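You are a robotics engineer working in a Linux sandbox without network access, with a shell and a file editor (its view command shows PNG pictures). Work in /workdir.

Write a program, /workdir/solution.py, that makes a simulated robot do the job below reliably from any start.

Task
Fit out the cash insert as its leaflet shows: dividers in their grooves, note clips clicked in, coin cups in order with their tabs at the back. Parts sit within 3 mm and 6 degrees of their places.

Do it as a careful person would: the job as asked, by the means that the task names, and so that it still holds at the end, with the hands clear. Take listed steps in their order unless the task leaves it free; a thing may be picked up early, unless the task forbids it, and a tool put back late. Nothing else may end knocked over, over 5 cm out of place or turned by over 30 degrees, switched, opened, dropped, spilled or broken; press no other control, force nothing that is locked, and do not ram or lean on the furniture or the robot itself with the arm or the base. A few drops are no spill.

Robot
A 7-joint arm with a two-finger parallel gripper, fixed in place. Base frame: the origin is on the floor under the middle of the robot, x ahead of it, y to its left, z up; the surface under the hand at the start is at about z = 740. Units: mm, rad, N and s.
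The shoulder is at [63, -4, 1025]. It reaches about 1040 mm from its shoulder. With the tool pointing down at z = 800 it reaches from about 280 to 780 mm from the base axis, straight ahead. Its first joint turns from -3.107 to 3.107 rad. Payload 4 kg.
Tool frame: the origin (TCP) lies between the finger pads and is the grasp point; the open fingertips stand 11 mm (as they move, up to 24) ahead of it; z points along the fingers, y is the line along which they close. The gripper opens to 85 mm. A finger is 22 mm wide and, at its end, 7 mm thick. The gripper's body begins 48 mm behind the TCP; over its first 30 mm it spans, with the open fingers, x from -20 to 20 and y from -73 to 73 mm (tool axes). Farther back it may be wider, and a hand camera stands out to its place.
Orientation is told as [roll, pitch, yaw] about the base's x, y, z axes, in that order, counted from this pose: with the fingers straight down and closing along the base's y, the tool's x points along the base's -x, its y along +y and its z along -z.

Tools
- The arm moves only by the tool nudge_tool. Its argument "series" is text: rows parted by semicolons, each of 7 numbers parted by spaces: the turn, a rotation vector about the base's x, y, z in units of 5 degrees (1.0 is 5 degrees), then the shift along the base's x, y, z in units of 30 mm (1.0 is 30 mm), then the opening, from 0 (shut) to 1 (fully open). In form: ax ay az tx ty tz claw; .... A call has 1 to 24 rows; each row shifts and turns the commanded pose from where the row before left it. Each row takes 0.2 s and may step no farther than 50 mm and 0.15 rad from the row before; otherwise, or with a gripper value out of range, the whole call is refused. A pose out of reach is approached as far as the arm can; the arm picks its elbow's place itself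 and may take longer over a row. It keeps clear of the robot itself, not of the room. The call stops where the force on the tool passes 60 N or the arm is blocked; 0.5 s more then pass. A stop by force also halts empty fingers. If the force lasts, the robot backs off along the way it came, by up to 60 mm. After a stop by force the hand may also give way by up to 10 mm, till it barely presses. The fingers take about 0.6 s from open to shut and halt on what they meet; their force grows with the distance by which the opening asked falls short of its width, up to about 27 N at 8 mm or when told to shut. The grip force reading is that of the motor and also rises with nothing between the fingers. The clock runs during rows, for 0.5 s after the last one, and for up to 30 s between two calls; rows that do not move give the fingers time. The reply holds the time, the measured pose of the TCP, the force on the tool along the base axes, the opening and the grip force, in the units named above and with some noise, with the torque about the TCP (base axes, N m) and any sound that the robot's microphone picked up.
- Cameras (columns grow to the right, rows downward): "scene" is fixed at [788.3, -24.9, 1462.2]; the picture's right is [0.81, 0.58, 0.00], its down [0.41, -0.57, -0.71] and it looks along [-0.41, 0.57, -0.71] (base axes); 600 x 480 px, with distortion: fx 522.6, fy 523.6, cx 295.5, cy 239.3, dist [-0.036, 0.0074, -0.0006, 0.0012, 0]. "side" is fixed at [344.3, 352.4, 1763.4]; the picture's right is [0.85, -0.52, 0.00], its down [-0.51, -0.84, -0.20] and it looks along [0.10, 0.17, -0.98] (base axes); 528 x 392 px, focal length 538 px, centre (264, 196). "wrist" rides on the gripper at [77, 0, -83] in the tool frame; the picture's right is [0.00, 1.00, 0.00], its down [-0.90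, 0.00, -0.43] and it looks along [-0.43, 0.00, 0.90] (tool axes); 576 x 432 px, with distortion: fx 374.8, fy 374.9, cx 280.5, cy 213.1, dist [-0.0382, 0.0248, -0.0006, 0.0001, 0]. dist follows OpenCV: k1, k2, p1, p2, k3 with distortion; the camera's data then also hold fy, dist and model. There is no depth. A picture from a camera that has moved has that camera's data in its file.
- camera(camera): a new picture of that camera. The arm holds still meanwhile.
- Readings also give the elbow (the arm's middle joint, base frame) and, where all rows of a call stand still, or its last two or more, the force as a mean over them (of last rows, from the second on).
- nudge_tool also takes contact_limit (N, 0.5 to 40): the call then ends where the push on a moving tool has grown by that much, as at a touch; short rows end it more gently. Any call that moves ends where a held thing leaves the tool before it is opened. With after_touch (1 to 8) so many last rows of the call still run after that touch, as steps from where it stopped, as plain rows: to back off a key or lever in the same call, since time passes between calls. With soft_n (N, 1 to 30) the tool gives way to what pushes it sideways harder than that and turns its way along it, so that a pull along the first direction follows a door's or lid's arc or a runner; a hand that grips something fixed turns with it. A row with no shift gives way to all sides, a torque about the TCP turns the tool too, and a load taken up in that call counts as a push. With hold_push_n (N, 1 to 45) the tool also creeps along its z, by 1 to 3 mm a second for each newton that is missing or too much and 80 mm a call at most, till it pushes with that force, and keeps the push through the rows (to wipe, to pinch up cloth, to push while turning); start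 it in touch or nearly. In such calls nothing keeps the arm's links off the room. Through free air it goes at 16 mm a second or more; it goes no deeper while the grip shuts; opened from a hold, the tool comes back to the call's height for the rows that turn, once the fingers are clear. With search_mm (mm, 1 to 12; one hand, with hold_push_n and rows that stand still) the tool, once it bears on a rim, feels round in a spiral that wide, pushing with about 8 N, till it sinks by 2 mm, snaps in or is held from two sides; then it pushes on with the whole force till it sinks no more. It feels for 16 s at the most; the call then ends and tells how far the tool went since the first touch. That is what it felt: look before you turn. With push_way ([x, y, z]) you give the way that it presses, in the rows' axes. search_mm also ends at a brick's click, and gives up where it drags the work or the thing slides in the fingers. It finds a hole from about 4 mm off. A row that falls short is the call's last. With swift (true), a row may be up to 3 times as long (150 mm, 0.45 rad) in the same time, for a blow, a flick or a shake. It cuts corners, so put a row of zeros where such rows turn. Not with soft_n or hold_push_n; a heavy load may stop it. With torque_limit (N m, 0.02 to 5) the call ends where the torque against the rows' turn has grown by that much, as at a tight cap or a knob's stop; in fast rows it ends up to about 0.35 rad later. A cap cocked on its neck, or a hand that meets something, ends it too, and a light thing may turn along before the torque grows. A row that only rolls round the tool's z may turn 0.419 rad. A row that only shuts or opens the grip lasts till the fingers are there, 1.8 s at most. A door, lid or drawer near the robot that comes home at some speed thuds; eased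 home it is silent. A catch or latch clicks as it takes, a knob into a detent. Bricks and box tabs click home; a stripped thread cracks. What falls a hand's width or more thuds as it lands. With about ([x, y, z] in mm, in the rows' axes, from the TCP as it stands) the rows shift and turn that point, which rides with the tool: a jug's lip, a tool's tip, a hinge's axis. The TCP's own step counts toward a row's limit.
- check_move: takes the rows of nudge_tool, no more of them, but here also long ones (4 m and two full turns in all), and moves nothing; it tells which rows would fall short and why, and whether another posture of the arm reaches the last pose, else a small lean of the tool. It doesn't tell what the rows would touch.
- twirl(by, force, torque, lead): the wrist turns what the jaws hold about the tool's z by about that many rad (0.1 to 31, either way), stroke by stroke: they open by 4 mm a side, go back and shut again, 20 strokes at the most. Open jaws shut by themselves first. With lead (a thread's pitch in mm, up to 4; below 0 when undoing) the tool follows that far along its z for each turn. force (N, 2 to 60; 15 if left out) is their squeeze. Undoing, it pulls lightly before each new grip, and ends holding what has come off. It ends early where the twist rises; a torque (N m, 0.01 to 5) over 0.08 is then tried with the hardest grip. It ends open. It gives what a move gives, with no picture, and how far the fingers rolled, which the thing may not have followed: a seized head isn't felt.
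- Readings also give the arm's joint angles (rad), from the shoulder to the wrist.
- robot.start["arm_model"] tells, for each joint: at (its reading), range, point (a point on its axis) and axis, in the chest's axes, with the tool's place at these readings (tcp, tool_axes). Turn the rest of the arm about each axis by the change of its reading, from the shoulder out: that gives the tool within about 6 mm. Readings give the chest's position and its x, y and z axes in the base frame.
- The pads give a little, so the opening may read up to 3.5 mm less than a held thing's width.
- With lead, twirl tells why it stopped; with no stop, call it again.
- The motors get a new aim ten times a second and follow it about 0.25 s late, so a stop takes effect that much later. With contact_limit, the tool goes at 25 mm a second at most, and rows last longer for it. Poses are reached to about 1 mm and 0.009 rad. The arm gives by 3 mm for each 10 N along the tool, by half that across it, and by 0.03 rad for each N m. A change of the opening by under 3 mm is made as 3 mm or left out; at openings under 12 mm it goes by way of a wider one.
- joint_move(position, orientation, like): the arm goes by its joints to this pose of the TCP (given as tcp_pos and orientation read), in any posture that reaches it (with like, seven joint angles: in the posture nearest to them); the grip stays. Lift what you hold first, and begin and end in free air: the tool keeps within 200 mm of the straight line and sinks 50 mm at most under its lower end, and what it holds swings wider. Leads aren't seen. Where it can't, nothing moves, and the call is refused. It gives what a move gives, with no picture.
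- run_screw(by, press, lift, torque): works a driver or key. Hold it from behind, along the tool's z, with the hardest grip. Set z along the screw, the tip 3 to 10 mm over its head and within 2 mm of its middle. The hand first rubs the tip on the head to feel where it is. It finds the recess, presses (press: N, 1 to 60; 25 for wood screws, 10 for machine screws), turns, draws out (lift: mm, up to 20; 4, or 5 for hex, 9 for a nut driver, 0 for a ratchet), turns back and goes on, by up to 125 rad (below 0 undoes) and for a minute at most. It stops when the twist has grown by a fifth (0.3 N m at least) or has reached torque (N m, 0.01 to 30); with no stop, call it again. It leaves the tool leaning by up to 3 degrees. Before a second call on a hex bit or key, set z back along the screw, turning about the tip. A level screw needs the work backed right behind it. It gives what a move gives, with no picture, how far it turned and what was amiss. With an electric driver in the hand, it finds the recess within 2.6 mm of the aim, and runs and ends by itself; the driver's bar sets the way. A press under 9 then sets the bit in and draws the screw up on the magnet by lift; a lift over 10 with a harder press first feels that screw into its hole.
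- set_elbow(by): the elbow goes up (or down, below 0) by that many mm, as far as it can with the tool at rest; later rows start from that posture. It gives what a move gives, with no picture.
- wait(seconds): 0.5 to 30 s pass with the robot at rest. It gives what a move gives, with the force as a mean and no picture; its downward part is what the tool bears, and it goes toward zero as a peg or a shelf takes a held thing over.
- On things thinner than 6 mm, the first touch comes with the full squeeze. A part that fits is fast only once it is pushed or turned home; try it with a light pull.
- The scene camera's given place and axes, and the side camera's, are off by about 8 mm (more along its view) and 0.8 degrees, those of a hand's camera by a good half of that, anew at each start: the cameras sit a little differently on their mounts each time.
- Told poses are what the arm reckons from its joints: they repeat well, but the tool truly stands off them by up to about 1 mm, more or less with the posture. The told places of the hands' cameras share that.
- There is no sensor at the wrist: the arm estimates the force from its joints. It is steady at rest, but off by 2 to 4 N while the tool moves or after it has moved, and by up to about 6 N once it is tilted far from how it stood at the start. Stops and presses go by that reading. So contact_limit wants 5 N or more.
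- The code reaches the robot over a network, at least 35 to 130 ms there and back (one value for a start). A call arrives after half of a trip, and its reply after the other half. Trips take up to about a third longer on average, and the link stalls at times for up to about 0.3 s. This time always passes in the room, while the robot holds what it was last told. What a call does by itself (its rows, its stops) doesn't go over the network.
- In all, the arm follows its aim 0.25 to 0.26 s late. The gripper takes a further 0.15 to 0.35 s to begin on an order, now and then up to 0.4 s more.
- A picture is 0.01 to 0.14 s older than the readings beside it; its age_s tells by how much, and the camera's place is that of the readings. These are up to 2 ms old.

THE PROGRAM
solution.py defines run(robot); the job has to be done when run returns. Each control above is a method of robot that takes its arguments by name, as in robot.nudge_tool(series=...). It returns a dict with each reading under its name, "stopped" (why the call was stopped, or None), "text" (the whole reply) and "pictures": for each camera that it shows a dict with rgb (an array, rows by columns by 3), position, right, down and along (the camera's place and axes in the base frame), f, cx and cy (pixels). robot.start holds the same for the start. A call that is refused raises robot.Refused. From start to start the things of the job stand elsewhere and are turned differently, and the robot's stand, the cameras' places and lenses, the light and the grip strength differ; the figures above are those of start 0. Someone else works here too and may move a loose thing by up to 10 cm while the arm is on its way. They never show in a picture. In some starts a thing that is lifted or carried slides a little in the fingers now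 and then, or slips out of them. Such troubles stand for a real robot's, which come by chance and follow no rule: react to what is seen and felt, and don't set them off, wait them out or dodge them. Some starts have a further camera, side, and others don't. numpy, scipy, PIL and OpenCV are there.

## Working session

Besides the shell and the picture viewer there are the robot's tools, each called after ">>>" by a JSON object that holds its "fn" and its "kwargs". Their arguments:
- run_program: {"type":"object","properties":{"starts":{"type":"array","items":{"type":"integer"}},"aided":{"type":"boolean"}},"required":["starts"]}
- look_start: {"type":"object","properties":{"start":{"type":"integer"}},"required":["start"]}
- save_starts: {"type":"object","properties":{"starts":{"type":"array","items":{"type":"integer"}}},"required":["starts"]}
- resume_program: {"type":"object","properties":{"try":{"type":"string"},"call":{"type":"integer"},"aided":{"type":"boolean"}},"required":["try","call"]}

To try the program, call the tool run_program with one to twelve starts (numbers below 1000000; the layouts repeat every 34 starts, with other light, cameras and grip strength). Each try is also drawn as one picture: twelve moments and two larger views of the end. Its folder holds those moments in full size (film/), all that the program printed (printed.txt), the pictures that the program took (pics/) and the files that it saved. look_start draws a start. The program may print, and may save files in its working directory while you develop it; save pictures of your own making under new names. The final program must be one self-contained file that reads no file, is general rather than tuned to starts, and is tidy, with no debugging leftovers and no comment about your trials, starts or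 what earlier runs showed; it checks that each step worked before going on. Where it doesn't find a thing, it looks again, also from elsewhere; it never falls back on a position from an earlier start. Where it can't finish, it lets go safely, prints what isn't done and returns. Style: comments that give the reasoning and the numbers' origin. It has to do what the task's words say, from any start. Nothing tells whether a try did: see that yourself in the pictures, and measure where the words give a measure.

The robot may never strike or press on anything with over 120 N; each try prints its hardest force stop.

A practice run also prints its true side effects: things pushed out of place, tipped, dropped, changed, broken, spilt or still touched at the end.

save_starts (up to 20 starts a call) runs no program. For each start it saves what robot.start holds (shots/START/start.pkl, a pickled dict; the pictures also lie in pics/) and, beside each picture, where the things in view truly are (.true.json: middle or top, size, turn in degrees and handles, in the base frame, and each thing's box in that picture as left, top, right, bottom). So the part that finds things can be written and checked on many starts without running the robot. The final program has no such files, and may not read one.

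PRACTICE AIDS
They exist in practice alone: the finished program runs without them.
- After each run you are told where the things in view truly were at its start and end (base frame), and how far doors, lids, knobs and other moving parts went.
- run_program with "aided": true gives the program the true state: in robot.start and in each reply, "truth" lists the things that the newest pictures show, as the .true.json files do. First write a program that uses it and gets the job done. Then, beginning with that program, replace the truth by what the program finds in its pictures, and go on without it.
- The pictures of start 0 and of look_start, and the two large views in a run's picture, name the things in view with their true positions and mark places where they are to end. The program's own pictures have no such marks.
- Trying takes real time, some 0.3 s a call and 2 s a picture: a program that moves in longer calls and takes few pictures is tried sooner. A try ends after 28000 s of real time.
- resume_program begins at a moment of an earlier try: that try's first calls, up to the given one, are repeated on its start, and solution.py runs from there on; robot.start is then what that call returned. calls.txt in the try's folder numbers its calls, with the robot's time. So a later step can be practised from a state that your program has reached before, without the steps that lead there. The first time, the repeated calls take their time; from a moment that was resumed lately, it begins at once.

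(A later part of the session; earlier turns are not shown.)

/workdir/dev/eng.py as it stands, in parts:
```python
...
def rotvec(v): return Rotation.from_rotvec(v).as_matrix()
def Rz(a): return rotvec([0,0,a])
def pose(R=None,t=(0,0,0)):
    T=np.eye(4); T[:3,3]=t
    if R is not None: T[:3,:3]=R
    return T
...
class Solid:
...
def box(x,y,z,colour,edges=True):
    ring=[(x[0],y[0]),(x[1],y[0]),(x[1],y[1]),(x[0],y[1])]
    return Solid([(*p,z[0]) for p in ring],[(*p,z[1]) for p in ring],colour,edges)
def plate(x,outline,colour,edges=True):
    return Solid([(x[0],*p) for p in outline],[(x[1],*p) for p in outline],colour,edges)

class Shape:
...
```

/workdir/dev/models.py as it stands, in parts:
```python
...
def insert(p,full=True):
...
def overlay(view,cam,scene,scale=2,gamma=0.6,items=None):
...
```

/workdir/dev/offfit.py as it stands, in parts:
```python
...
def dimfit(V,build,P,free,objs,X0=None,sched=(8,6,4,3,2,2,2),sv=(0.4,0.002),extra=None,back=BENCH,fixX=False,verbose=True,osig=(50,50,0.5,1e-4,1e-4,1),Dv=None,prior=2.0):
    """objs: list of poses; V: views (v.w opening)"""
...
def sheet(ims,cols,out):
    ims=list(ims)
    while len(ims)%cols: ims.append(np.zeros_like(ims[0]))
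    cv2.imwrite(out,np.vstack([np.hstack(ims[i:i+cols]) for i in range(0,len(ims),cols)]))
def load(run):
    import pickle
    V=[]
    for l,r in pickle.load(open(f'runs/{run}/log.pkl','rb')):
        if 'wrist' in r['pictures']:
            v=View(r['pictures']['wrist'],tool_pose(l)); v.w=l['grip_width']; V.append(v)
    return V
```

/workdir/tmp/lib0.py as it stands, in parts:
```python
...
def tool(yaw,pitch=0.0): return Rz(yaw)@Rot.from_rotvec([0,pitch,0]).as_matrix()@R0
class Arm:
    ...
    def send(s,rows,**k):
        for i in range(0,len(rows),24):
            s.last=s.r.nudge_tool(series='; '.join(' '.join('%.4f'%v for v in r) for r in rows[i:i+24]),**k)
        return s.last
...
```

View /workdir/tmp/a.png

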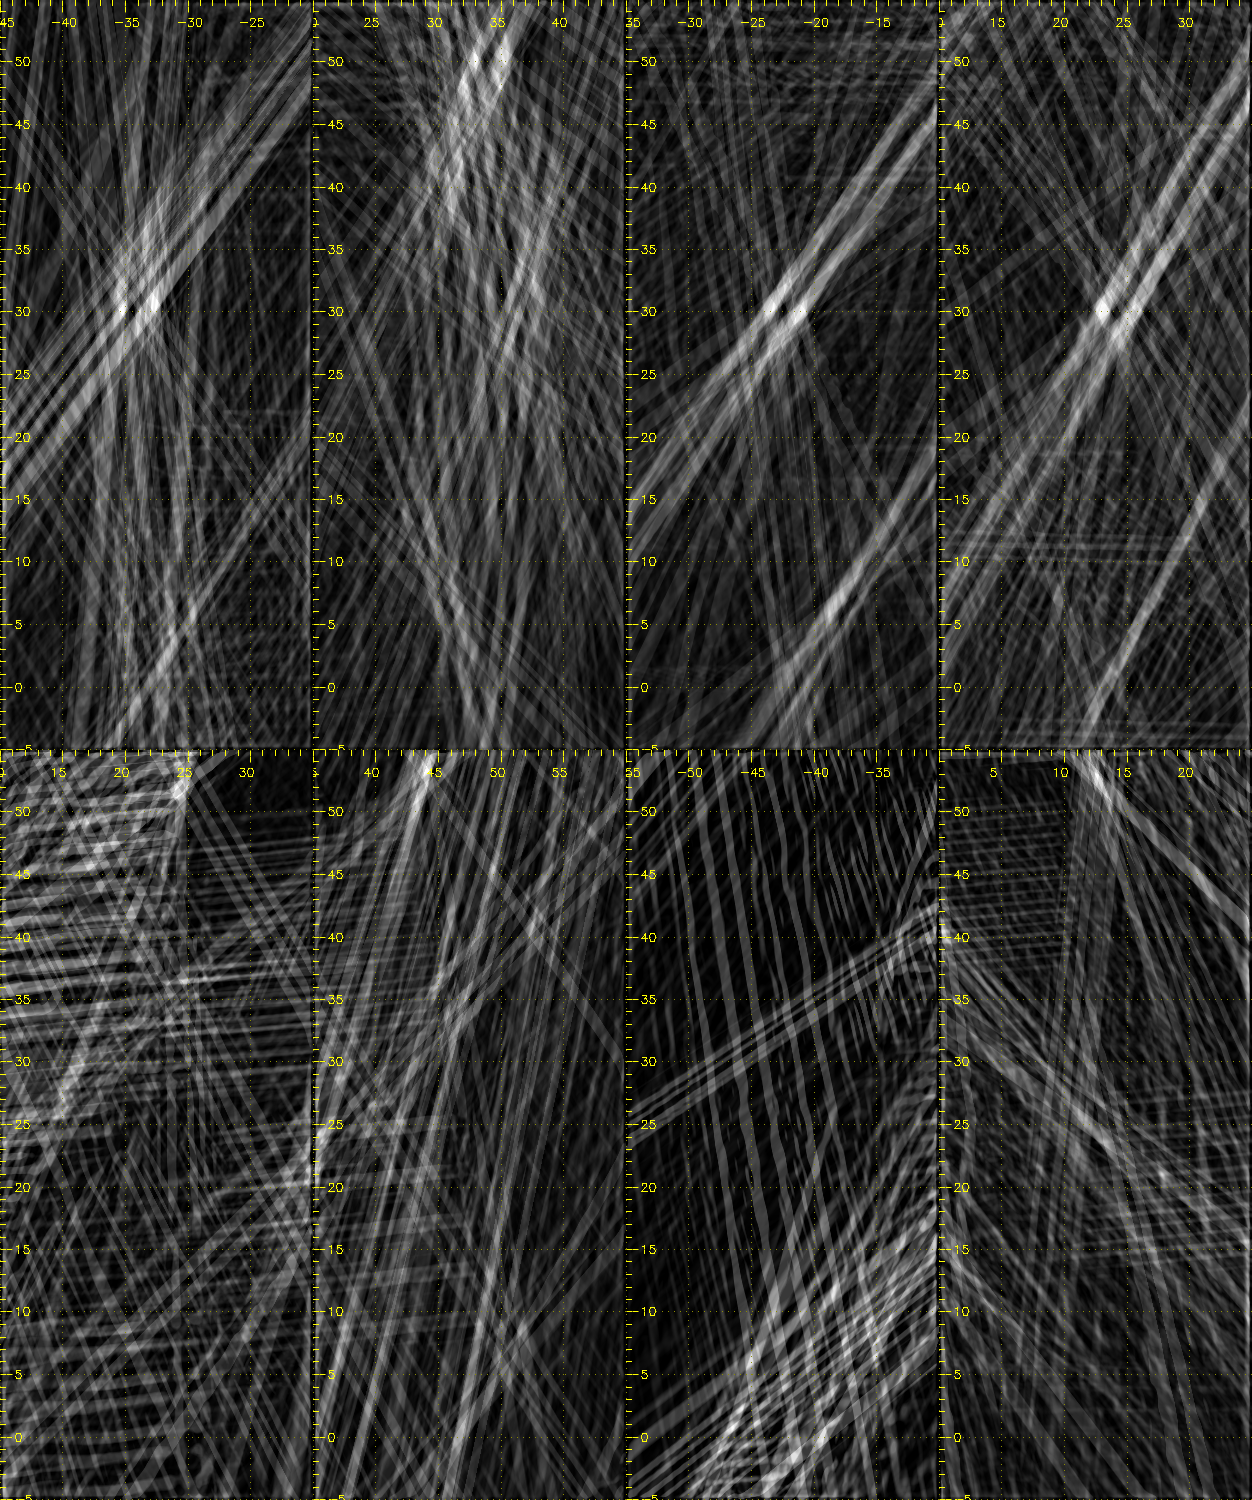

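View /workdir/tmp/b.png

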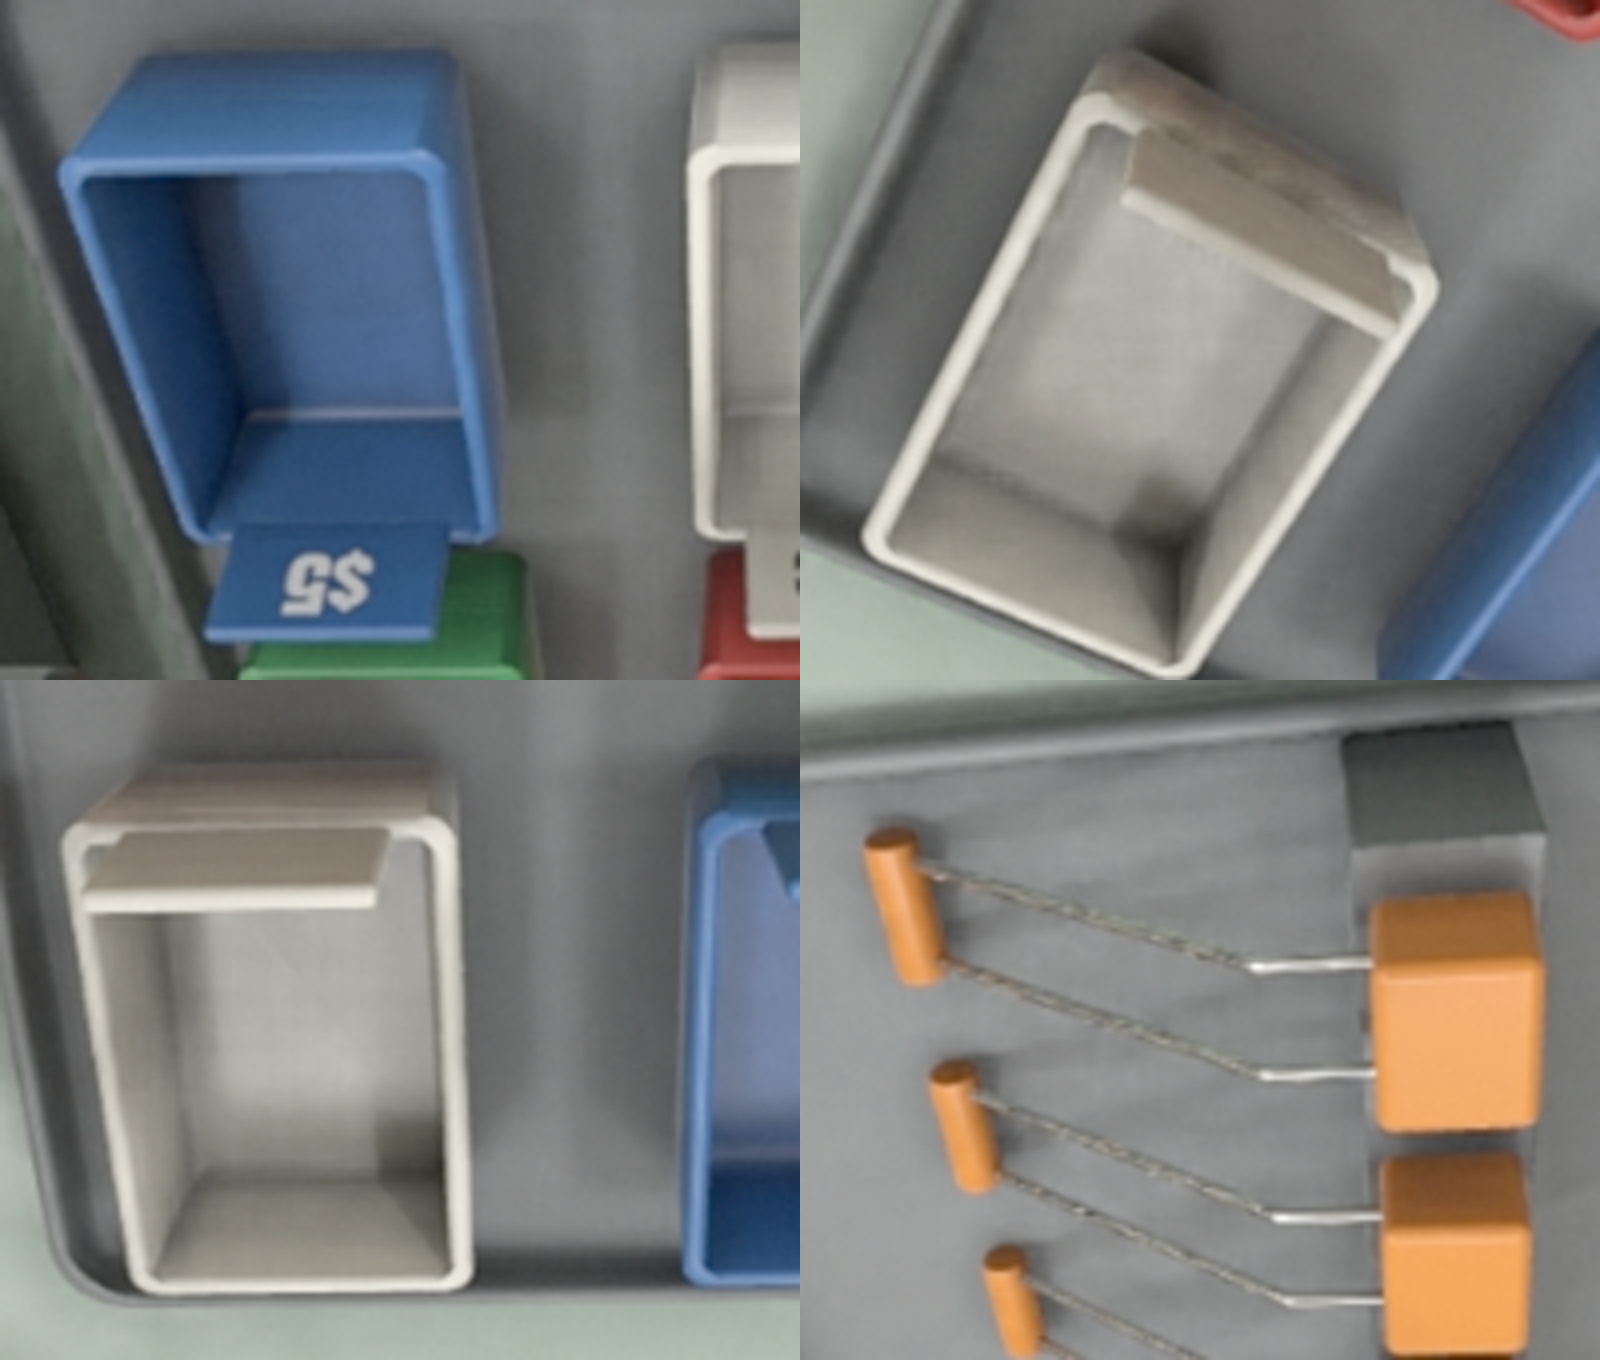

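```bash
cd /workdir; cat >> dev/models.py <<'E'
TRAY=(112,113,116); ORANGE=(235,135,60); STEEL=(200,200,190)
COLS=dict(white=(205,202,190),yellow=(190,150,25),green=(50,125,60),blue=(50,95,165),red=(165,45,45))
CUP=dict(hx=24.8,hy=35.8,wall=2.4,H=30,bx=24,by=35,tw=18,t0=33.2,t1=35.4,Ht=50)
def cup(p,colour):
    g=type('P',(),p); S=[]
    inner=tuple(0.8*c for c in colour)
    S.append(box((-g.bx+1,g.bx-1),(-g.by+1,g.by-1),(0,2),inner,False))
    for s in (-1,1):
        r=lambda a,b,z:[(s*a,-b+2,z),(s*a,b-2,z),(s*(a-g.wall),b-2,z),(s*(a-g.wall),-b+2,z)]
        S.append(Solid(r(g.bx,g.by,0),r(g.hx,g.hy,g.H),colour))
        r=lambda a,b,z:[(-a+2,s*b,z),(a-2,s*b,z),(a-2,s*(b-g.wall),z),(-a+2,s*(b-g.wall),z)]
        S.append(Solid(r(g.bx,g.by,0),r(g.hx,g.hy,g.H),colour))
    S.append(box((-g.tw,g.tw),(g.t0,g.t1),(g.H-1,g.Ht),colour))
    return Shape(S,2.0)
DIV=dict(t=1.5,L=67.5,H=50,cy=48,cz=36,by=1.5,bz=2)
def divider(p):
    g=type('P',(),p)
    half=[(g.L-g.by,0),(g.L,g.bz),(g.L,g.cz),(g.cy,g.H)]
    return Shape([plate((-g.t,g.t),half+[(-y,z) for y,z in half[::-1]],STEEL)],2.0)
CLIP=dict(hx=12,hy=10,H=18)
def clip(p):
    g=type('P',(),p)
    return Shape([box((-g.hx,g.hx),(-g.hy,g.hy),(-g.H,0),ORANGE)],1.5)
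E
cat > tmp/s3.py <<'E'
import sys,pickle; sys.path.insert(0,'dev')
from sweep import *
np.set_printoptions(suppress=True,linewidth=200)
A=load('006_start0'); B=load('005_start0')
P,X,objs,Dv=pickle.load(open('tmp/ins2.pkl','rb'))
ims=[]
V=B[14:18]+[A[11]]+B[0:3]+[B[11],A[0],A[9]]
for name,xy,ks in (('blue',(205,624),(1,3)),('white',(149,680),(2,)),('green',(279,698),())):
    T=pose(Rz(np.radians(-45)),(*xy,744.3)); b=lambda p:cup(p,COLS[name])
    p,_,o,D,cams=dimfit(V,b,CUP,[],[T],X,sched=(4,3),sv=(0.15,0.0005),back=TRAY,fixX=True,verbose=False)
    p,_,o,D,cams=dimfit(V,b,CUP,list(CUP),o,X,sched=(3,2,2,2),sv=(0.15,0.0005),back=TRAY,fixX=True,osig=(5,5,0.01,1e-4,1e-4,1),prior=1)
    ims+=[overlay(V[k],cams[k],[(b(p),o[0])],scale=1.5,gamma=0.8) for k in ks]
V=B[6:11]+[A[0],A[6],A[17],A[18]]
O=[pose(Rz(np.radians(-40.3)),(*xy,744.3)) for xy in ((594,435),(630,404),(667,373))]
p,_,o,D,cams=dimfit(V,divider,DIV,[],O,X,sched=(4,3),sv=(0.15,0.0005),back=TRAY,fixX=True,verbose=False,osig=(5,5,0.01,1e-4,0.02,1))
p,_,o,D,cams=dimfit(V,divider,DIV,list(DIV),o,X,sched=(5,4,3,2,2,2),sv=(0.15,0.0005),back=TRAY,fixX=True,osig=(5,5,0.01,1e-4,0.02,1))
ims+=[overlay(V[k],cams[k],[(divider(p),t) for t in o],scale=1.5,gamma=0.8) for k in (1,4)]
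O=[pose(Rz(np.radians(-40.3)),(*xy,744.3))@pose(rotvec([0.05,0,0]),(0,34.3,52)) for xy in ((491,332),(521,306),(552,280),(582,254))]
p,_,o,D,cams=dimfit(V,clip,CLIP,[],O,X,sched=(4,3),sv=(0.15,0.0005),back=TRAY,fixX=True,verbose=False,osig=(5,5,2,0.01,0.01,1))
p,_,o,D,cams=dimfit(V,clip,CLIP,list(CLIP),o,X,sched=(4,3,2,2,2),sv=(0.15,0.0005),back=TRAY,fixX=True,osig=(5,5,2,0.05,0.05,1))
ims+=[overlay(V[k],cams[k],[(clip(p),t) for t in o],scale=1.5,gamma=0.8) for k in (2,)]
sheet(ims,2,'tmp/a.png')
E
time python3 tmp/s3.py
```

```text
3 rms 0.453  w 1115/2949
2 rms 0.281  w 1184/2951
2 rms 0.253  w 1327/2885
2 rms 0.240  w 1410/2908
{'hx': (24.7, 0.04), 'hy': (36.0, 0.07), 'wall': (2.6, 0.05), 'H': (29.85, 0.12), 'bx': (22.67, 0.1), 'by': (34.77, 0.13), 'tw': (16.57, 0.14), 't0': (32.71, 0.1), 't1': (35.11, 0.09), 'Ht': (50.01, 0.17)}
X [ 3.87  1.13 -1.82] [-0.15  -0.171 -0.158]
obj [205.83 623.45 744.27] [  0.     0.   -44.72]
3 rms 0.336  w 609/1010
2 rms 0.199  w 656/1016
2 rms 0.197  w 681/1078
2 rms 0.193  w 693/1078
{'hx': (24.74, 0.04), 'hy': (35.92, 0.07), 'wall': (2.53, 0.06), 'H': (30.14, 0.16), 'bx': (24.02, 0.81), 'by': (35.0, 1.0), 'tw': (17.78, 0.48), 't0': (32.42, 0.11), 't1': (34.95, 0.11), 'Ht': (50.19, 0.19)}
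X [ 3.87  1.13 -1.82] [-0.151 -0.171 -0.158]
obj [149.17 679.96 743.98] [  0.     0.   -44.73]
3 rms 0.449  w 932/2614
2 rms 0.267  w 1071/2653
2 rms 0.232  w 1268/2685
2 rms 0.223  w 1310/2683
{'hx': (24.77, 0.06), 'hy': (36.13, 0.09), 'wall': (2.65, 0.06), 'H': (30.13, 0.12), 'bx': (22.7, 0.09), 'by': (34.0, 0.14), 'tw': (16.43, 0.19), 't0': (32.6, 0.12), 't1': (35.31, 0.16), 'Ht': (49.75, 0.21)}
X [ 3.87  1.13 -1.82] [-0.151 -0.171 -0.158]
obj [279.11 697.43 744.21] [  0.    -0.   -44.77]
5 rms 0.465  w 1512/2090
4 rms 0.184  w 1866/2034
3 rms 0.155  w 1890/2097
2 rms 0.142  w 1745/2098
2 rms 0.143  w 1739/2098
2 rms 0.143  w 1740/2099
{'t': (1.41, 0.02), 'L': (67.54, 0.17), 'H': (50.15, 0.15), 'cy': (45.29, 0.18), 'cz': (35.93, 0.21), 'by': (1.5, 2.0), 'bz': (2.0, 2.0)}
X [ 3.87  1.13 -1.82] [-0.15  -0.171 -0.158]
obj [594.44 434.36 744.29] [  0.     0.06 -40.32]
obj [630.95 403.3  744.29] [  0.     0.06 -40.32]
obj [667.23 372.32 744.29] [ -0.     0.4  -40.31]
4 rms 0.616  w 1105/2798
3 rms 0.386  w 1298/2646
2 rms 0.280  w 1115/2645
2 rms 0.272  w 1161/2644
2 rms 0.265  w 1188/2632
{'hx': (11.58, 0.03), 'hy': (9.57, 0.03), 'H': (19.49, 0.13)}
X [ 3.87  1.13 -1.82] [-0.15  -0.171 -0.158]
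obj [513.33 357.37 796.33] [  3.63  -0.07 -40.84]
obj [543.75 331.41 796.33] [  2.39   0.16 -40.66]
obj [574.21 305.58 796.42] [  2.1   -0.04 -40.64]
obj [604.5  279.52 796.22] [  3.63  -0.65 -40.48]
real	0m2.402s
user	0m4.006s
sys	0m0.068s
```

View /workdir/tmp/a.png

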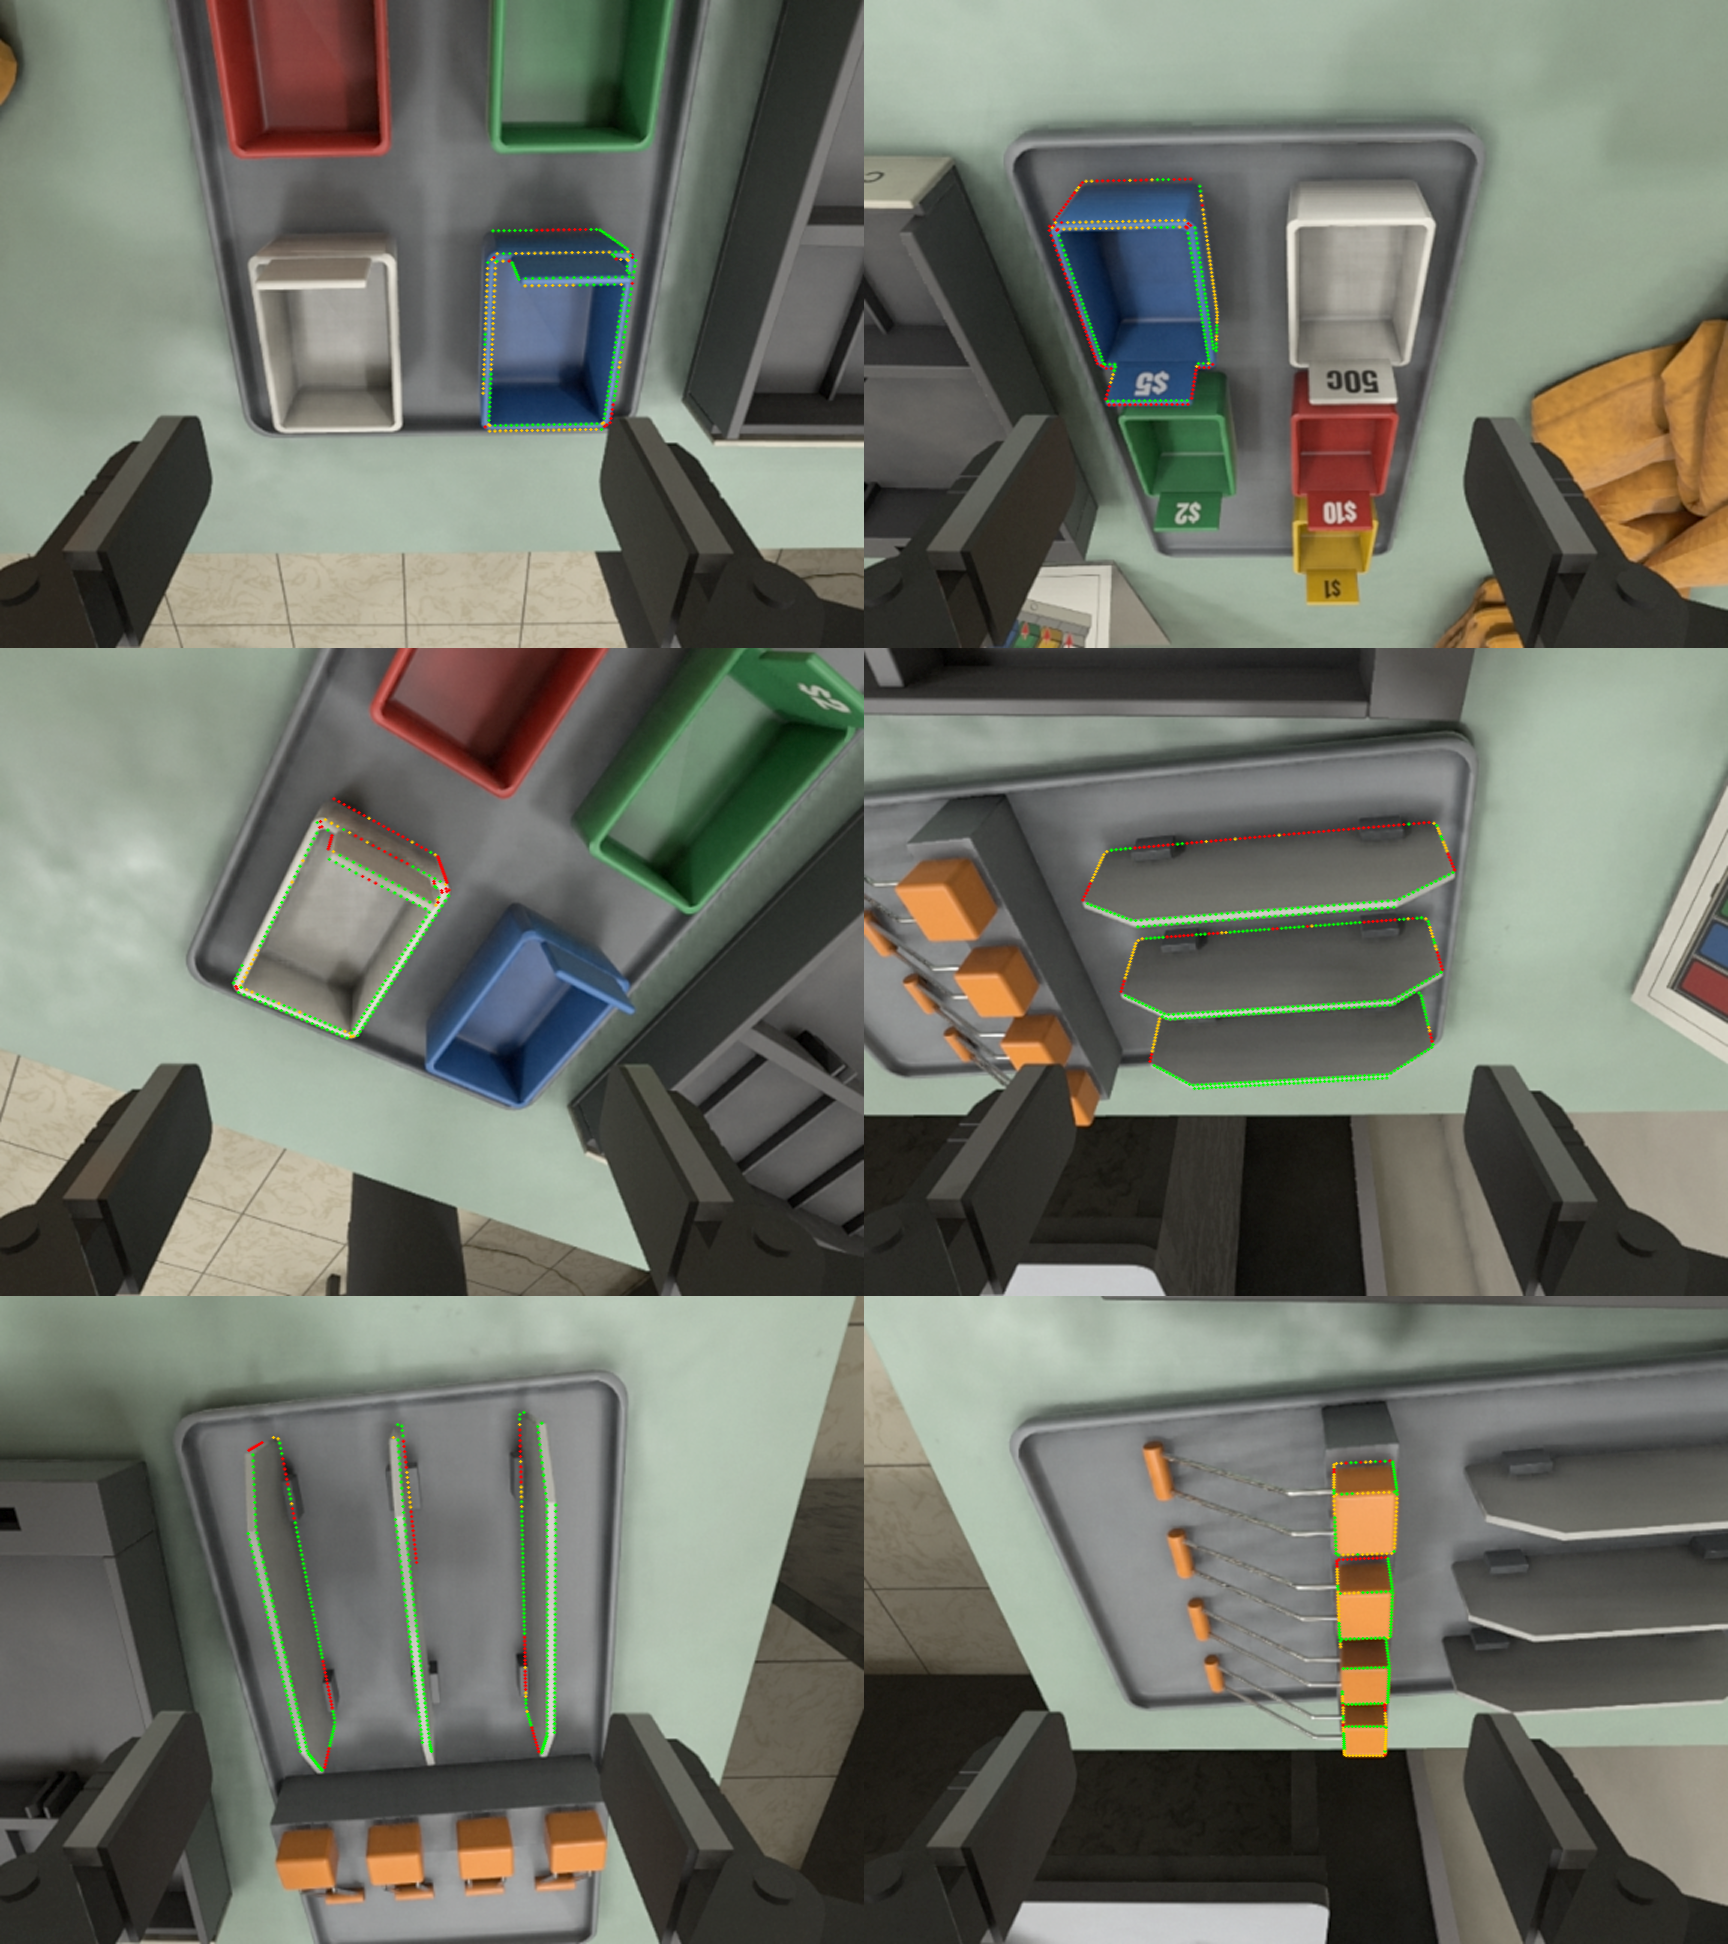

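```bash
cd /workdir; cat tmp/lib0.py > solution.py; cat >> solution.py <<'E'
def run(robot):
    a=Arm(robot); np.set_printoptions(suppress=True,linewidth=200)
    cp=a.p.copy(); cR=a.R.copy()
    def cmd(p,R,n=None,tag='',**k):
        nonlocal cp,cR
        rows=a.rows(p,R,p0=cp,R0_=cR,step=45 if n is None else np.linalg.norm(np.array(p)-cp)/n+1e-6)
        a.send(rows,**k); cp=np.array(p,float); cR=R
        print(tag,np.round(cp,1),'err',np.round(a.p-cp,2),np.round(Rot.from_matrix(a.R@cR.T).as_rotvec()*1000,1),a.last['joint angles'],a.last['wrist_force'],a.last['clock'])
    R=tool(-2.37,0.35)
    cmd([350,400,1000],tool(-1.2))
    cmd([420,520,900],R)
    cmd([420,520,900],R,tag='still')
    for k in range(8): cmd(cp+[0.3,0,0],R,tag='x+')
    for k in range(8): cmd(cp-[0.3,0,0],R,tag='x-')
    for k in range(6): cmd(cp-[0,0,5],R,tag='down')
    for k in range(3): cmd(cp+[0,0,10],R,tag='up')
    for k in range(4): cmd(cp-[0,0,8],R,n=3,tag='down cl',contact_limit=8)
    for k in range(6): cmd(cp,Rz(0.003)@cR,tag='yaw+')
    for k in range(3):
        cmd([500,350,920],R,tag='far'); cmd(cp,R,tag='still'); cmd(cp-[0,0,15],R,tag='down');cmd(cp-[0,0,15],R,tag='down');cmd(cp-[0,0,15],R,tag='down')
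        cmd([420,520,920],R,tag='far'); cmd(cp,R,tag='still'); cmd(cp-[0,0,15],R,tag='down');cmd(cp-[0,0,15],R,tag='down');cmd(cp-[0,0,15],R,tag='down')
E
```

```text
(no output)
```

>>> {"fn": "run_program", "kwargs": {"starts": [0], "aided": true}}

```text
start 0: the program ran to its end; ended at 68 s after 68 calls; force stops 0; side effects: none; picture: runs/007_start0/film.png
truly, at the start (base frame, mm): spare cash insert middle [408.0, 531.0, 760.0], turned -46.0 degrees; note divider middle [594.0, 435.0, 769.0], turned -40.0 degrees; note divider middle [630.0, 404.0, 769.0], turned -40.0 degrees; note divider middle [667.0, 373.0, 769.0], turned -40.0 degrees; coin cup middle [149.0, 680.0, 769.0], turned -45.0 degrees; coin cup middle [292.0, 825.0, 769.0], turned -45.0 degrees; coin cup middle [279.0, 698.0, 769.0], turned -45.0 degrees; coin cup middle [205.0, 624.0, 769.0], turned -45.0 degrees; coin cup middle [222.0, 754.0, 769.0], turned -45.0 degrees; note clip middle [491.0, 332.0, 770.0], turned -40.0 degrees; note clip middle [521.0, 306.0, 770.0], turned -40.0 degrees; note clip middle [552.0, 280.0, 770.0], turned -40.0 degrees; note clip middle [582.0, 254.0, 770.0], turned -40.0 degrees; narrow parts tray middle [579.0, 343.0, 759.0], turned -40.0 degrees
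truly, at the end (base frame, mm): spare cash insert middle [408.0, 531.0, 760.0], turned -46.0 degrees; note divider middle [594.0, 435.0, 769.0], turned -40.0 degrees; note divider middle [630.0, 404.0, 769.0], turned -40.0 degrees; note divider middle [667.0, 373.0, 769.0], turned -40.0 degrees; coin cup middle [149.0, 680.0, 769.0], turned -45.0 degrees; coin cup middle [292.0, 825.0, 769.0], turned -45.0 degrees; coin cup middle [279.0, 698.0, 769.0], turned -45.0 degrees; coin cup middle [205.0, 624.0, 769.0], turned -45.0 degrees; coin cup middle [222.0, 754.0, 769.0], turned -45.0 degrees; note clip middle [491.0, 332.0, 770.0], turned -40.0 degrees; note clip middle [521.0, 306.0, 770.0], turned -40.0 degrees; note clip middle [552.0, 280.0, 770.0], turned -40.0 degrees; note clip middle [582.0, 254.0, 770.0], turned -40.0 degrees; narrow parts tray middle [579.0, 343.0, 759.0], turned -40.0 degrees; narrow parts tray middle [250.0, 726.0, 746.0], turned -45.0 degrees; cash insert leaflet middle [694.0, 708.0, 873.0], turned -40.0 degrees
0.] err [ 0.1 -0.6 -0.4] [-0.7  0.7 -0. ] [0.801, 0.501, 0.23, 1.702, -0.281, 0.621, 0.354] [0.7, 0.7, 0.2] 50.1
down [500. 350. 905.] err [-0.2 -0.7 -0.1] [-0.7  0.7 -2. ] [0.813, 0.524, 0.248, 1.721, -0.319, 0.585, 0.389] [0.7, -0.2, 2.1] 50.9
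down [500. 350. 890.] err [ 0.1 -0.2 -0.2] [-0.7  0.7 -0. ] [0.803, 0.548, 0.23, 1.738, -0.33, 0.543, 0.401] [0.5, -0.8, 3.4] 51.8
down [500. 350. 875.] err [ 0.1  0.  -0.3] [-0.7  0.7 -0. ] [0.791, 0.571, 0.213, 1.756, -0.342, 0.501, 0.415] [0.4, -1.0, 1.9] 52.6
far [420. 520. 920.] err [ 0.  -0.6 -1.1] [-4.8 -0.5 -3.4] [1.215, 0.66, 0.363, 1.435, -0.225, 0.747, -0.051] [-0.4, -0.9, 1.7] 54.3
still [420. 520. 920.] err [-0.2 -0.8 -0.6] [-0.7  0.7 -0. ] [1.211, 0.656, 0.36, 1.438, -0.227, 0.744, -0.047] [-0.6, -1.1, 1.1] 55.1
down [420. 520. 905.] err [-0.1 -0.1  0.2] [-0.7  0.7 -0. ] [1.223, 0.677, 0.38, 1.456, -0.262, 0.712, -0.021] [0.2, 0.4, 0.6] 56.0
down [420. 520. 890.] err [ 0.2 -0.6  0. ] [-0.7  0.7 -2. ] [1.218, 0.696, 0.37, 1.475, -0.267, 0.674, -0.017] [-0.3, -0.2, 0.8] 56.8
down [420. 520. 875.] err [-0.3 -0.1 -0.3] [-0.7  0.7 -0. ] [1.211, 0.716, 0.358, 1.491, -0.274, 0.637, -0.012] [0.5, -1.4, 1.0] 57.7
far [500. 350. 920.] err [-0.4 -0.4  0.5] [2.  0.6 0.7] [0.805, 0.499, 0.236, 1.703, -0.291, 0.621, 0.365] [1.0, 0.4, 0.9] 59.3
still [500. 350. 920.] err [ 0.  -0.8  0. ] [-0.7  0.7 -0. ] [0.808, 0.501, 0.239, 1.702, -0.288, 0.623, 0.361] [1.4, 0.4, 1.4] 60.2
down [500. 350. 905.] err [-0.5 -0.7 -0.3] [-2.1  2.2  0. ] [0.799, 0.522, 0.225, 1.723, -0.298, 0.581, 0.372] [1.3, 0.9, 1.5] 61.0
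down [500. 350. 890.] err [ 0.  -0.1 -0.6] [-0.7  0.7 -0. ] [0.789, 0.546, 0.209, 1.738, -0.311, 0.539, 0.384] [0.1, 0.4, 1.6] 61.9
down [500. 350. 875.] err [-0.2 -0.3 -0.1] [-0.7  0.7 -2. ] [0.794, 0.569, 0.22, 1.758, -0.349, 0.503, 0.421] [0.5, 1.2, 1.3] 62.7
far [420. 520. 920.] err [ 0.7 -1.  -0.4] [-4.1  0.2 -3. ] [1.216, 0.66, 0.37, 1.433, -0.23, 0.749, -0.047] [0.6, -2.2, 1.7] 64.4
still [420. 520. 920.] err [ 0.1 -0.7 -0.4] [-0.7  0.7 -0. ] [1.215, 0.658, 0.367, 1.436, -0.232, 0.745, -0.044] [0.3, -2.1, 1.6] 65.2
down [420. 520. 905.] err [-0.1  0.  -0.3] [-0.7  0.7 -0. ] [1.227, 0.679, 0.386, 1.456, -0.267, 0.712, -0.017] [0.4, -0.7, 2.0] 66.1
down [420. 520. 890.] err [ 0.7 -0.9 -0.5] [-0.7  0.7 -2. ] [1.218, 0.696, 0.374, 1.475, -0.274, 0.674, -0.01] [-1.7, 0.2, 2.0] 66.9
down [420. 520. 875.] err [-0.2 -0.5 -0.3] [-0.7  0.7 -2. ] [1.215, 0.716, 0.363, 1.492, -0.281, 0.637, -0.007] [-0.5, 0.6, 1.8] 67.8
```

```bash
cd /workdir; head -48 runs/007_start0/printed.txt | cut -c1-170
```

```text
 [ 350.  400. 1000.] err [-0.7  0.2  0.2] [-1.4  3.7 -4. ] [0.962, 0.476, 0.035, 1.381, -0.019, 1.288, 1.011] [0.6, -1.6, 1.1] 2.4
 [420. 520. 900.] err [-0.5 -0.7  0.6] [-2.  -3.3 -5.4] [1.21, 0.679, 0.349, 1.466, -0.227, 0.691, -0.052] [0.1, -0.4, 1.0] 5.0
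still [420. 520. 900.] err [-0.4 -0.7  0.7] [-2.  -3.3 -3.4] [1.21, 0.679, 0.349, 1.466, -0.227, 0.691, -0.051] [0.2, -0.5, 0.9] 5.8
x+ [420.3 520.  900. ] err [ 0.1 -0.2  0.5] [-2.  -3.3 -3.4] [1.208, 0.681, 0.349, 1.461, -0.227, 0.693, -0.051] [-0.1, -0.2, 1.1] 6.7
x+ [420.6 520.  900. ] err [-0.3 -0.2  0.5] [-2.  -3.3 -3.4] [1.208, 0.681, 0.349, 1.461, -0.227, 0.693, -0.051] [-0.1, -0.2, 1.1] 7.5
x+ [420.9 520.  900. ] err [-0.6 -0.2  0.5] [-2.  -3.3 -3.4] [1.208, 0.681, 0.349, 1.461, -0.227, 0.693, -0.051] [0.0, -0.3, 1.1] 8.4
x+ [421.2 520.  900. ] err [-0.3 -0.9  0.2] [-2.  -3.3 -3.4] [1.206, 0.679, 0.347, 1.463, -0.227, 0.693, -0.049] [0.4, 0.2, 0.8] 9.3
x+ [421.5 520.  900. ] err [-0.7 -0.8  0.4] [-2.  -3.3 -3.4] [1.206, 0.679, 0.347, 1.463, -0.227, 0.693, -0.049] [0.2, 0.2, 0.9] 10.2
x+ [421.8 520.  900. ] err [ 0.1 -0.4  0.5] [-2.  -3.3 -3.4] [1.204, 0.681, 0.347, 1.459, -0.227, 0.695, -0.047] [0.6, -0.5, 0.5] 11.0
x+ [422.1 520.  900. ] err [-0.3 -0.4  0.6] [-2.  -3.3 -3.4] [1.204, 0.681, 0.347, 1.459, -0.227, 0.695, -0.047] [0.6, -0.6, 0.5] 11.8
x+ [422.4 520.  900. ] err [-0.5 -0.4  0.6] [-2.  -3.3 -3.4] [1.204, 0.681, 0.347, 1.459, -0.227, 0.695, -0.047] [0.5, -0.5, 0.6] 12.7
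x- [422.1 520.  900. ] err [-0.3 -0.4  0.6] [-2.  -3.3 -3.4] [1.204, 0.681, 0.347, 1.459, -0.227, 0.695, -0.047] [0.5, -0.6, 0.5] 13.6
x- [421.8 520.  900. ] err [-0.  -0.4  0.6] [-2.  -3.3 -3.4] [1.204, 0.681, 0.347, 1.459, -0.227, 0.695, -0.047] [0.5, -0.6, 0.6] 14.4
x- [421.5 520.  900. ] err [ 0.3 -0.4  0.6] [-2.  -3.3 -3.4] [1.204, 0.681, 0.347, 1.459, -0.227, 0.695, -0.047] [0.5, -0.6, 0.6] 15.3
x- [421.2 520.  900. ] err [ 0.6 -0.4  0.6] [-2.  -3.3 -3.4] [1.204, 0.681, 0.347, 1.459, -0.227, 0.695, -0.047] [0.5, -0.6, 0.5] 16.1
x- [420.9 520.  900. ] err [-0.1 -1.   0.4] [-2.  -3.3 -3.4] [1.206, 0.679, 0.347, 1.463, -0.227, 0.693, -0.049] [1.2, 0.0, 1.0] 17.0
x- [420.6 520.  900. ] err [ 0.2 -1.   0.4] [-2.  -3.3 -3.4] [1.206, 0.679, 0.347, 1.463, -0.227, 0.693, -0.049] [1.2, -0.1, 0.8] 17.8
x- [420.3 520.  900. ] err [ 0.  -0.2  0.4] [-2.  -3.3 -3.4] [1.208, 0.681, 0.349, 1.461, -0.227, 0.693, -0.051] [1.5, -0.7, 1.0] 18.6
x- [420. 520. 900.] err [ 0.3 -0.2  0.5] [-2.  -3.3 -3.4] [1.208, 0.681, 0.349, 1.461, -0.227, 0.693, -0.051] [1.5, -0.7, 1.1] 19.5
down [420. 520. 895.] err [-0.1 -0.9 -0.1] [-2.  -3.3 -3.4] [1.206, 0.686, 0.346, 1.471, -0.229, 0.681, -0.049] [0.7, 0.1, 0.8] 20.4
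down [420. 520. 890.] err [ 0.2 -0.6 -0.1] [-2.  -3.3 -3.4] [1.204, 0.693, 0.342, 1.477, -0.23, 0.667, -0.049] [-0.3, -1.3, 1.0] 21.2
down [420. 520. 885.] err [ 0.1 -0.5  0.8] [-2.  -3.3 -3.4] [1.203, 0.698, 0.339, 1.482, -0.232, 0.656, -0.047] [0.2, -1.0, -0.2] 22.1
down [420. 520. 880.] err [-0.3 -0.2  0.1] [-2.  -3.3 -3.4] [1.201, 0.705, 0.335, 1.487, -0.234, 0.642, -0.045] [-0.6, -1.6, -0.8] 22.9
down [420. 520. 875.] err [ 0.3 -0.7 -0.2] [-2.  -3.3 -3.4] [1.208, 0.714, 0.347, 1.492, -0.255, 0.632, -0.03] [-0.5, -1.6, 0.2] 23.8
down [420. 520. 870.] err [ 0.3 -0.2  0.2] [-2.  -3.3 -3.4] [1.206, 0.721, 0.344, 1.497, -0.257, 0.621, -0.03] [0.4, -0.7, 0.4] 24.6
up [420. 520. 880.] err [ 0.  -0.4  0.1] [-2.  -3.3 -3.4] [1.21, 0.707, 0.349, 1.489, -0.25, 0.644, -0.033] [-0.1, -0.3, 0.6] 25.4
up [420. 520. 890.] err [ 0.  -0.5 -0.3] [-2.  -3.3 -3.4] [1.211, 0.693, 0.353, 1.477, -0.243, 0.668, -0.038] [-0.3, -0.7, 1.7] 26.3
up [420. 520. 900.] err [-0.3 -0.6 -0.3] [-2.  -3.3 -3.4] [1.213, 0.681, 0.358, 1.466, -0.237, 0.691, -0.044] [0.2, -1.1, 1.8] 27.3
down cl [420. 520. 892.] err [ 0.2 -0.2  0.2] [-2.  -3.3 -3.4] [1.21, 0.691, 0.353, 1.473, -0.239, 0.674, -0.04] [0.2, -0.6, 2.2] 28.6
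down cl [420. 520. 884.] err [-0.3 -0.6  0.3] [-2.  -3.3 -3.4] [1.208, 0.7, 0.347, 1.484, -0.243, 0.653, -0.04] [0.3, -0.1, 2.1] 29.8
down cl [420. 520. 876.] err [-0.2 -0.7  0. ] [-2.  -3.3 -3.4] [1.206, 0.712, 0.342, 1.492, -0.246, 0.634, -0.037] [0.2, -0.3, 3.4] 31.1
down cl [420. 520. 868.] err [-0.7 -0.5 -0.2] [-2.  -3.3 -3.4] [1.203, 0.723, 0.335, 1.501, -0.25, 0.614, -0.035] [0.0, 0.3, 2.8] 32.3
yaw+ [420. 520. 868.] err [-0.6 -0.4  0.1] [-2.  -3.3 -6.4] [1.203, 0.723, 0.337, 1.501, -0.25, 0.614, -0.035] [0.1, 0.2, 2.8] 33.1
yaw+ [420. 520. 868.] err [-0.6 -0.4  0.1] [-2.  -3.4  1.6] [1.197, 0.721, 0.33, 1.501, -0.248, 0.613, -0.024] [0.3, 0.1, 2.6] 34.0
yaw+ [420. 520. 868.] err [-0.5 -0.4  0.3] [-2.  -3.4 -3.4] [1.197, 0.721, 0.33, 1.501, -0.25, 0.613, -0.024] [0.4, 0.2, 2.6] 34.8
yaw+ [420. 520. 868.] err [-0.6 -0.5  0.1] [-2.  -3.4 -6.4] [1.197, 0.721, 0.33, 1.501, -0.25, 0.613, -0.024] [0.3, 0.1, 2.4] 35.7
yaw+ [420. 520. 868.] err [-0.5 -0.6  0.1] [-1.9 -3.4 -1.4] [1.192, 0.719, 0.325, 1.503, -0.248, 0.611, -0.016] [0.1, 0.2, 2.5] 36.5
yaw+ [420. 520. 868.] err [-0.5 -0.5  0.2] [-1.9 -3.4 -4.4] [1.192, 0.719, 0.325, 1.501, -0.248, 0.611, -0.016] [0.0, 0.0, 2.4] 37.4
far [500. 350. 920.] err [ 0.2 -0.4 -0.1] [4.  5.3 0.4] [0.808, 0.503, 0.246, 1.702, -0.307, 0.625, 0.379] [0.2, -0.8, 0.1] 39.0
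still [500. 350. 920.] err [ 0.2 -0.6 -0.1] [ 1.3  5.4 -2.3] [0.812, 0.503, 0.25, 1.7, -0.304, 0.627, 0.374] [0.1, -0.6, 0.0] 39.8
down [500. 350. 905.] err [-0.2 -0.7  0.1] [ 1.3  5.4 -2.3] [0.803, 0.524, 0.234, 1.721, -0.316, 0.585, 0.387] [-0.5, -0.6, 0.6] 40.7
down [500. 350. 890.] err [-0.3 -0.5  0. ] [ 1.3  5.4 -2.3] [0.792, 0.546, 0.22, 1.738, -0.326, 0.545, 0.398] [0.3, -1.5, 1.8] 41.5
down [500. 350. 875.] err [-0.2 -0.7 -0.2] [ 2.7  4.  -2.3] [0.778, 0.569, 0.201, 1.758, -0.339, 0.501, 0.414] [0.9, -0.1, 1.4] 42.4
far [420. 520. 920.] err [ 0.1 -0.9 -0.4] [-4.1  0.2 -3. ] [1.225, 0.66, 0.384, 1.435, -0.244, 0.749, -0.037] [-0.3, -1.5, 2.8] 44.0
still [420. 520. 920.] err [-0.5 -0.5 -0.3] [-0.7  0.7 -0. ] [1.223, 0.658, 0.38, 1.438, -0.246, 0.745, -0.033] [-0.6, -1.0, 2.8] 44.8
down [420. 520. 905.] err [-0.1 -0.4  0. ] [-0.7  0.7 -0. ] [1.218, 0.675, 0.372, 1.456, -0.251, 0.71, -0.03] [-0.9, -0.2, 2.4] 45.7
down [420. 520. 890.] err [-0.4 -0.2 -0.3] [-2.1  2.2  0. ] [1.213, 0.695, 0.36, 1.475, -0.258, 0.672, -0.024] [-0.6, -0.5, 1.6] 46.6
down [420. 520. 875.] err [-0.3 -0.7 -0.2] [-0.7  0.7 -0. ] [1.206, 0.714, 0.349, 1.494, -0.265, 0.634, -0.019] [0.1, 0.0, 1.7] 47.6
```

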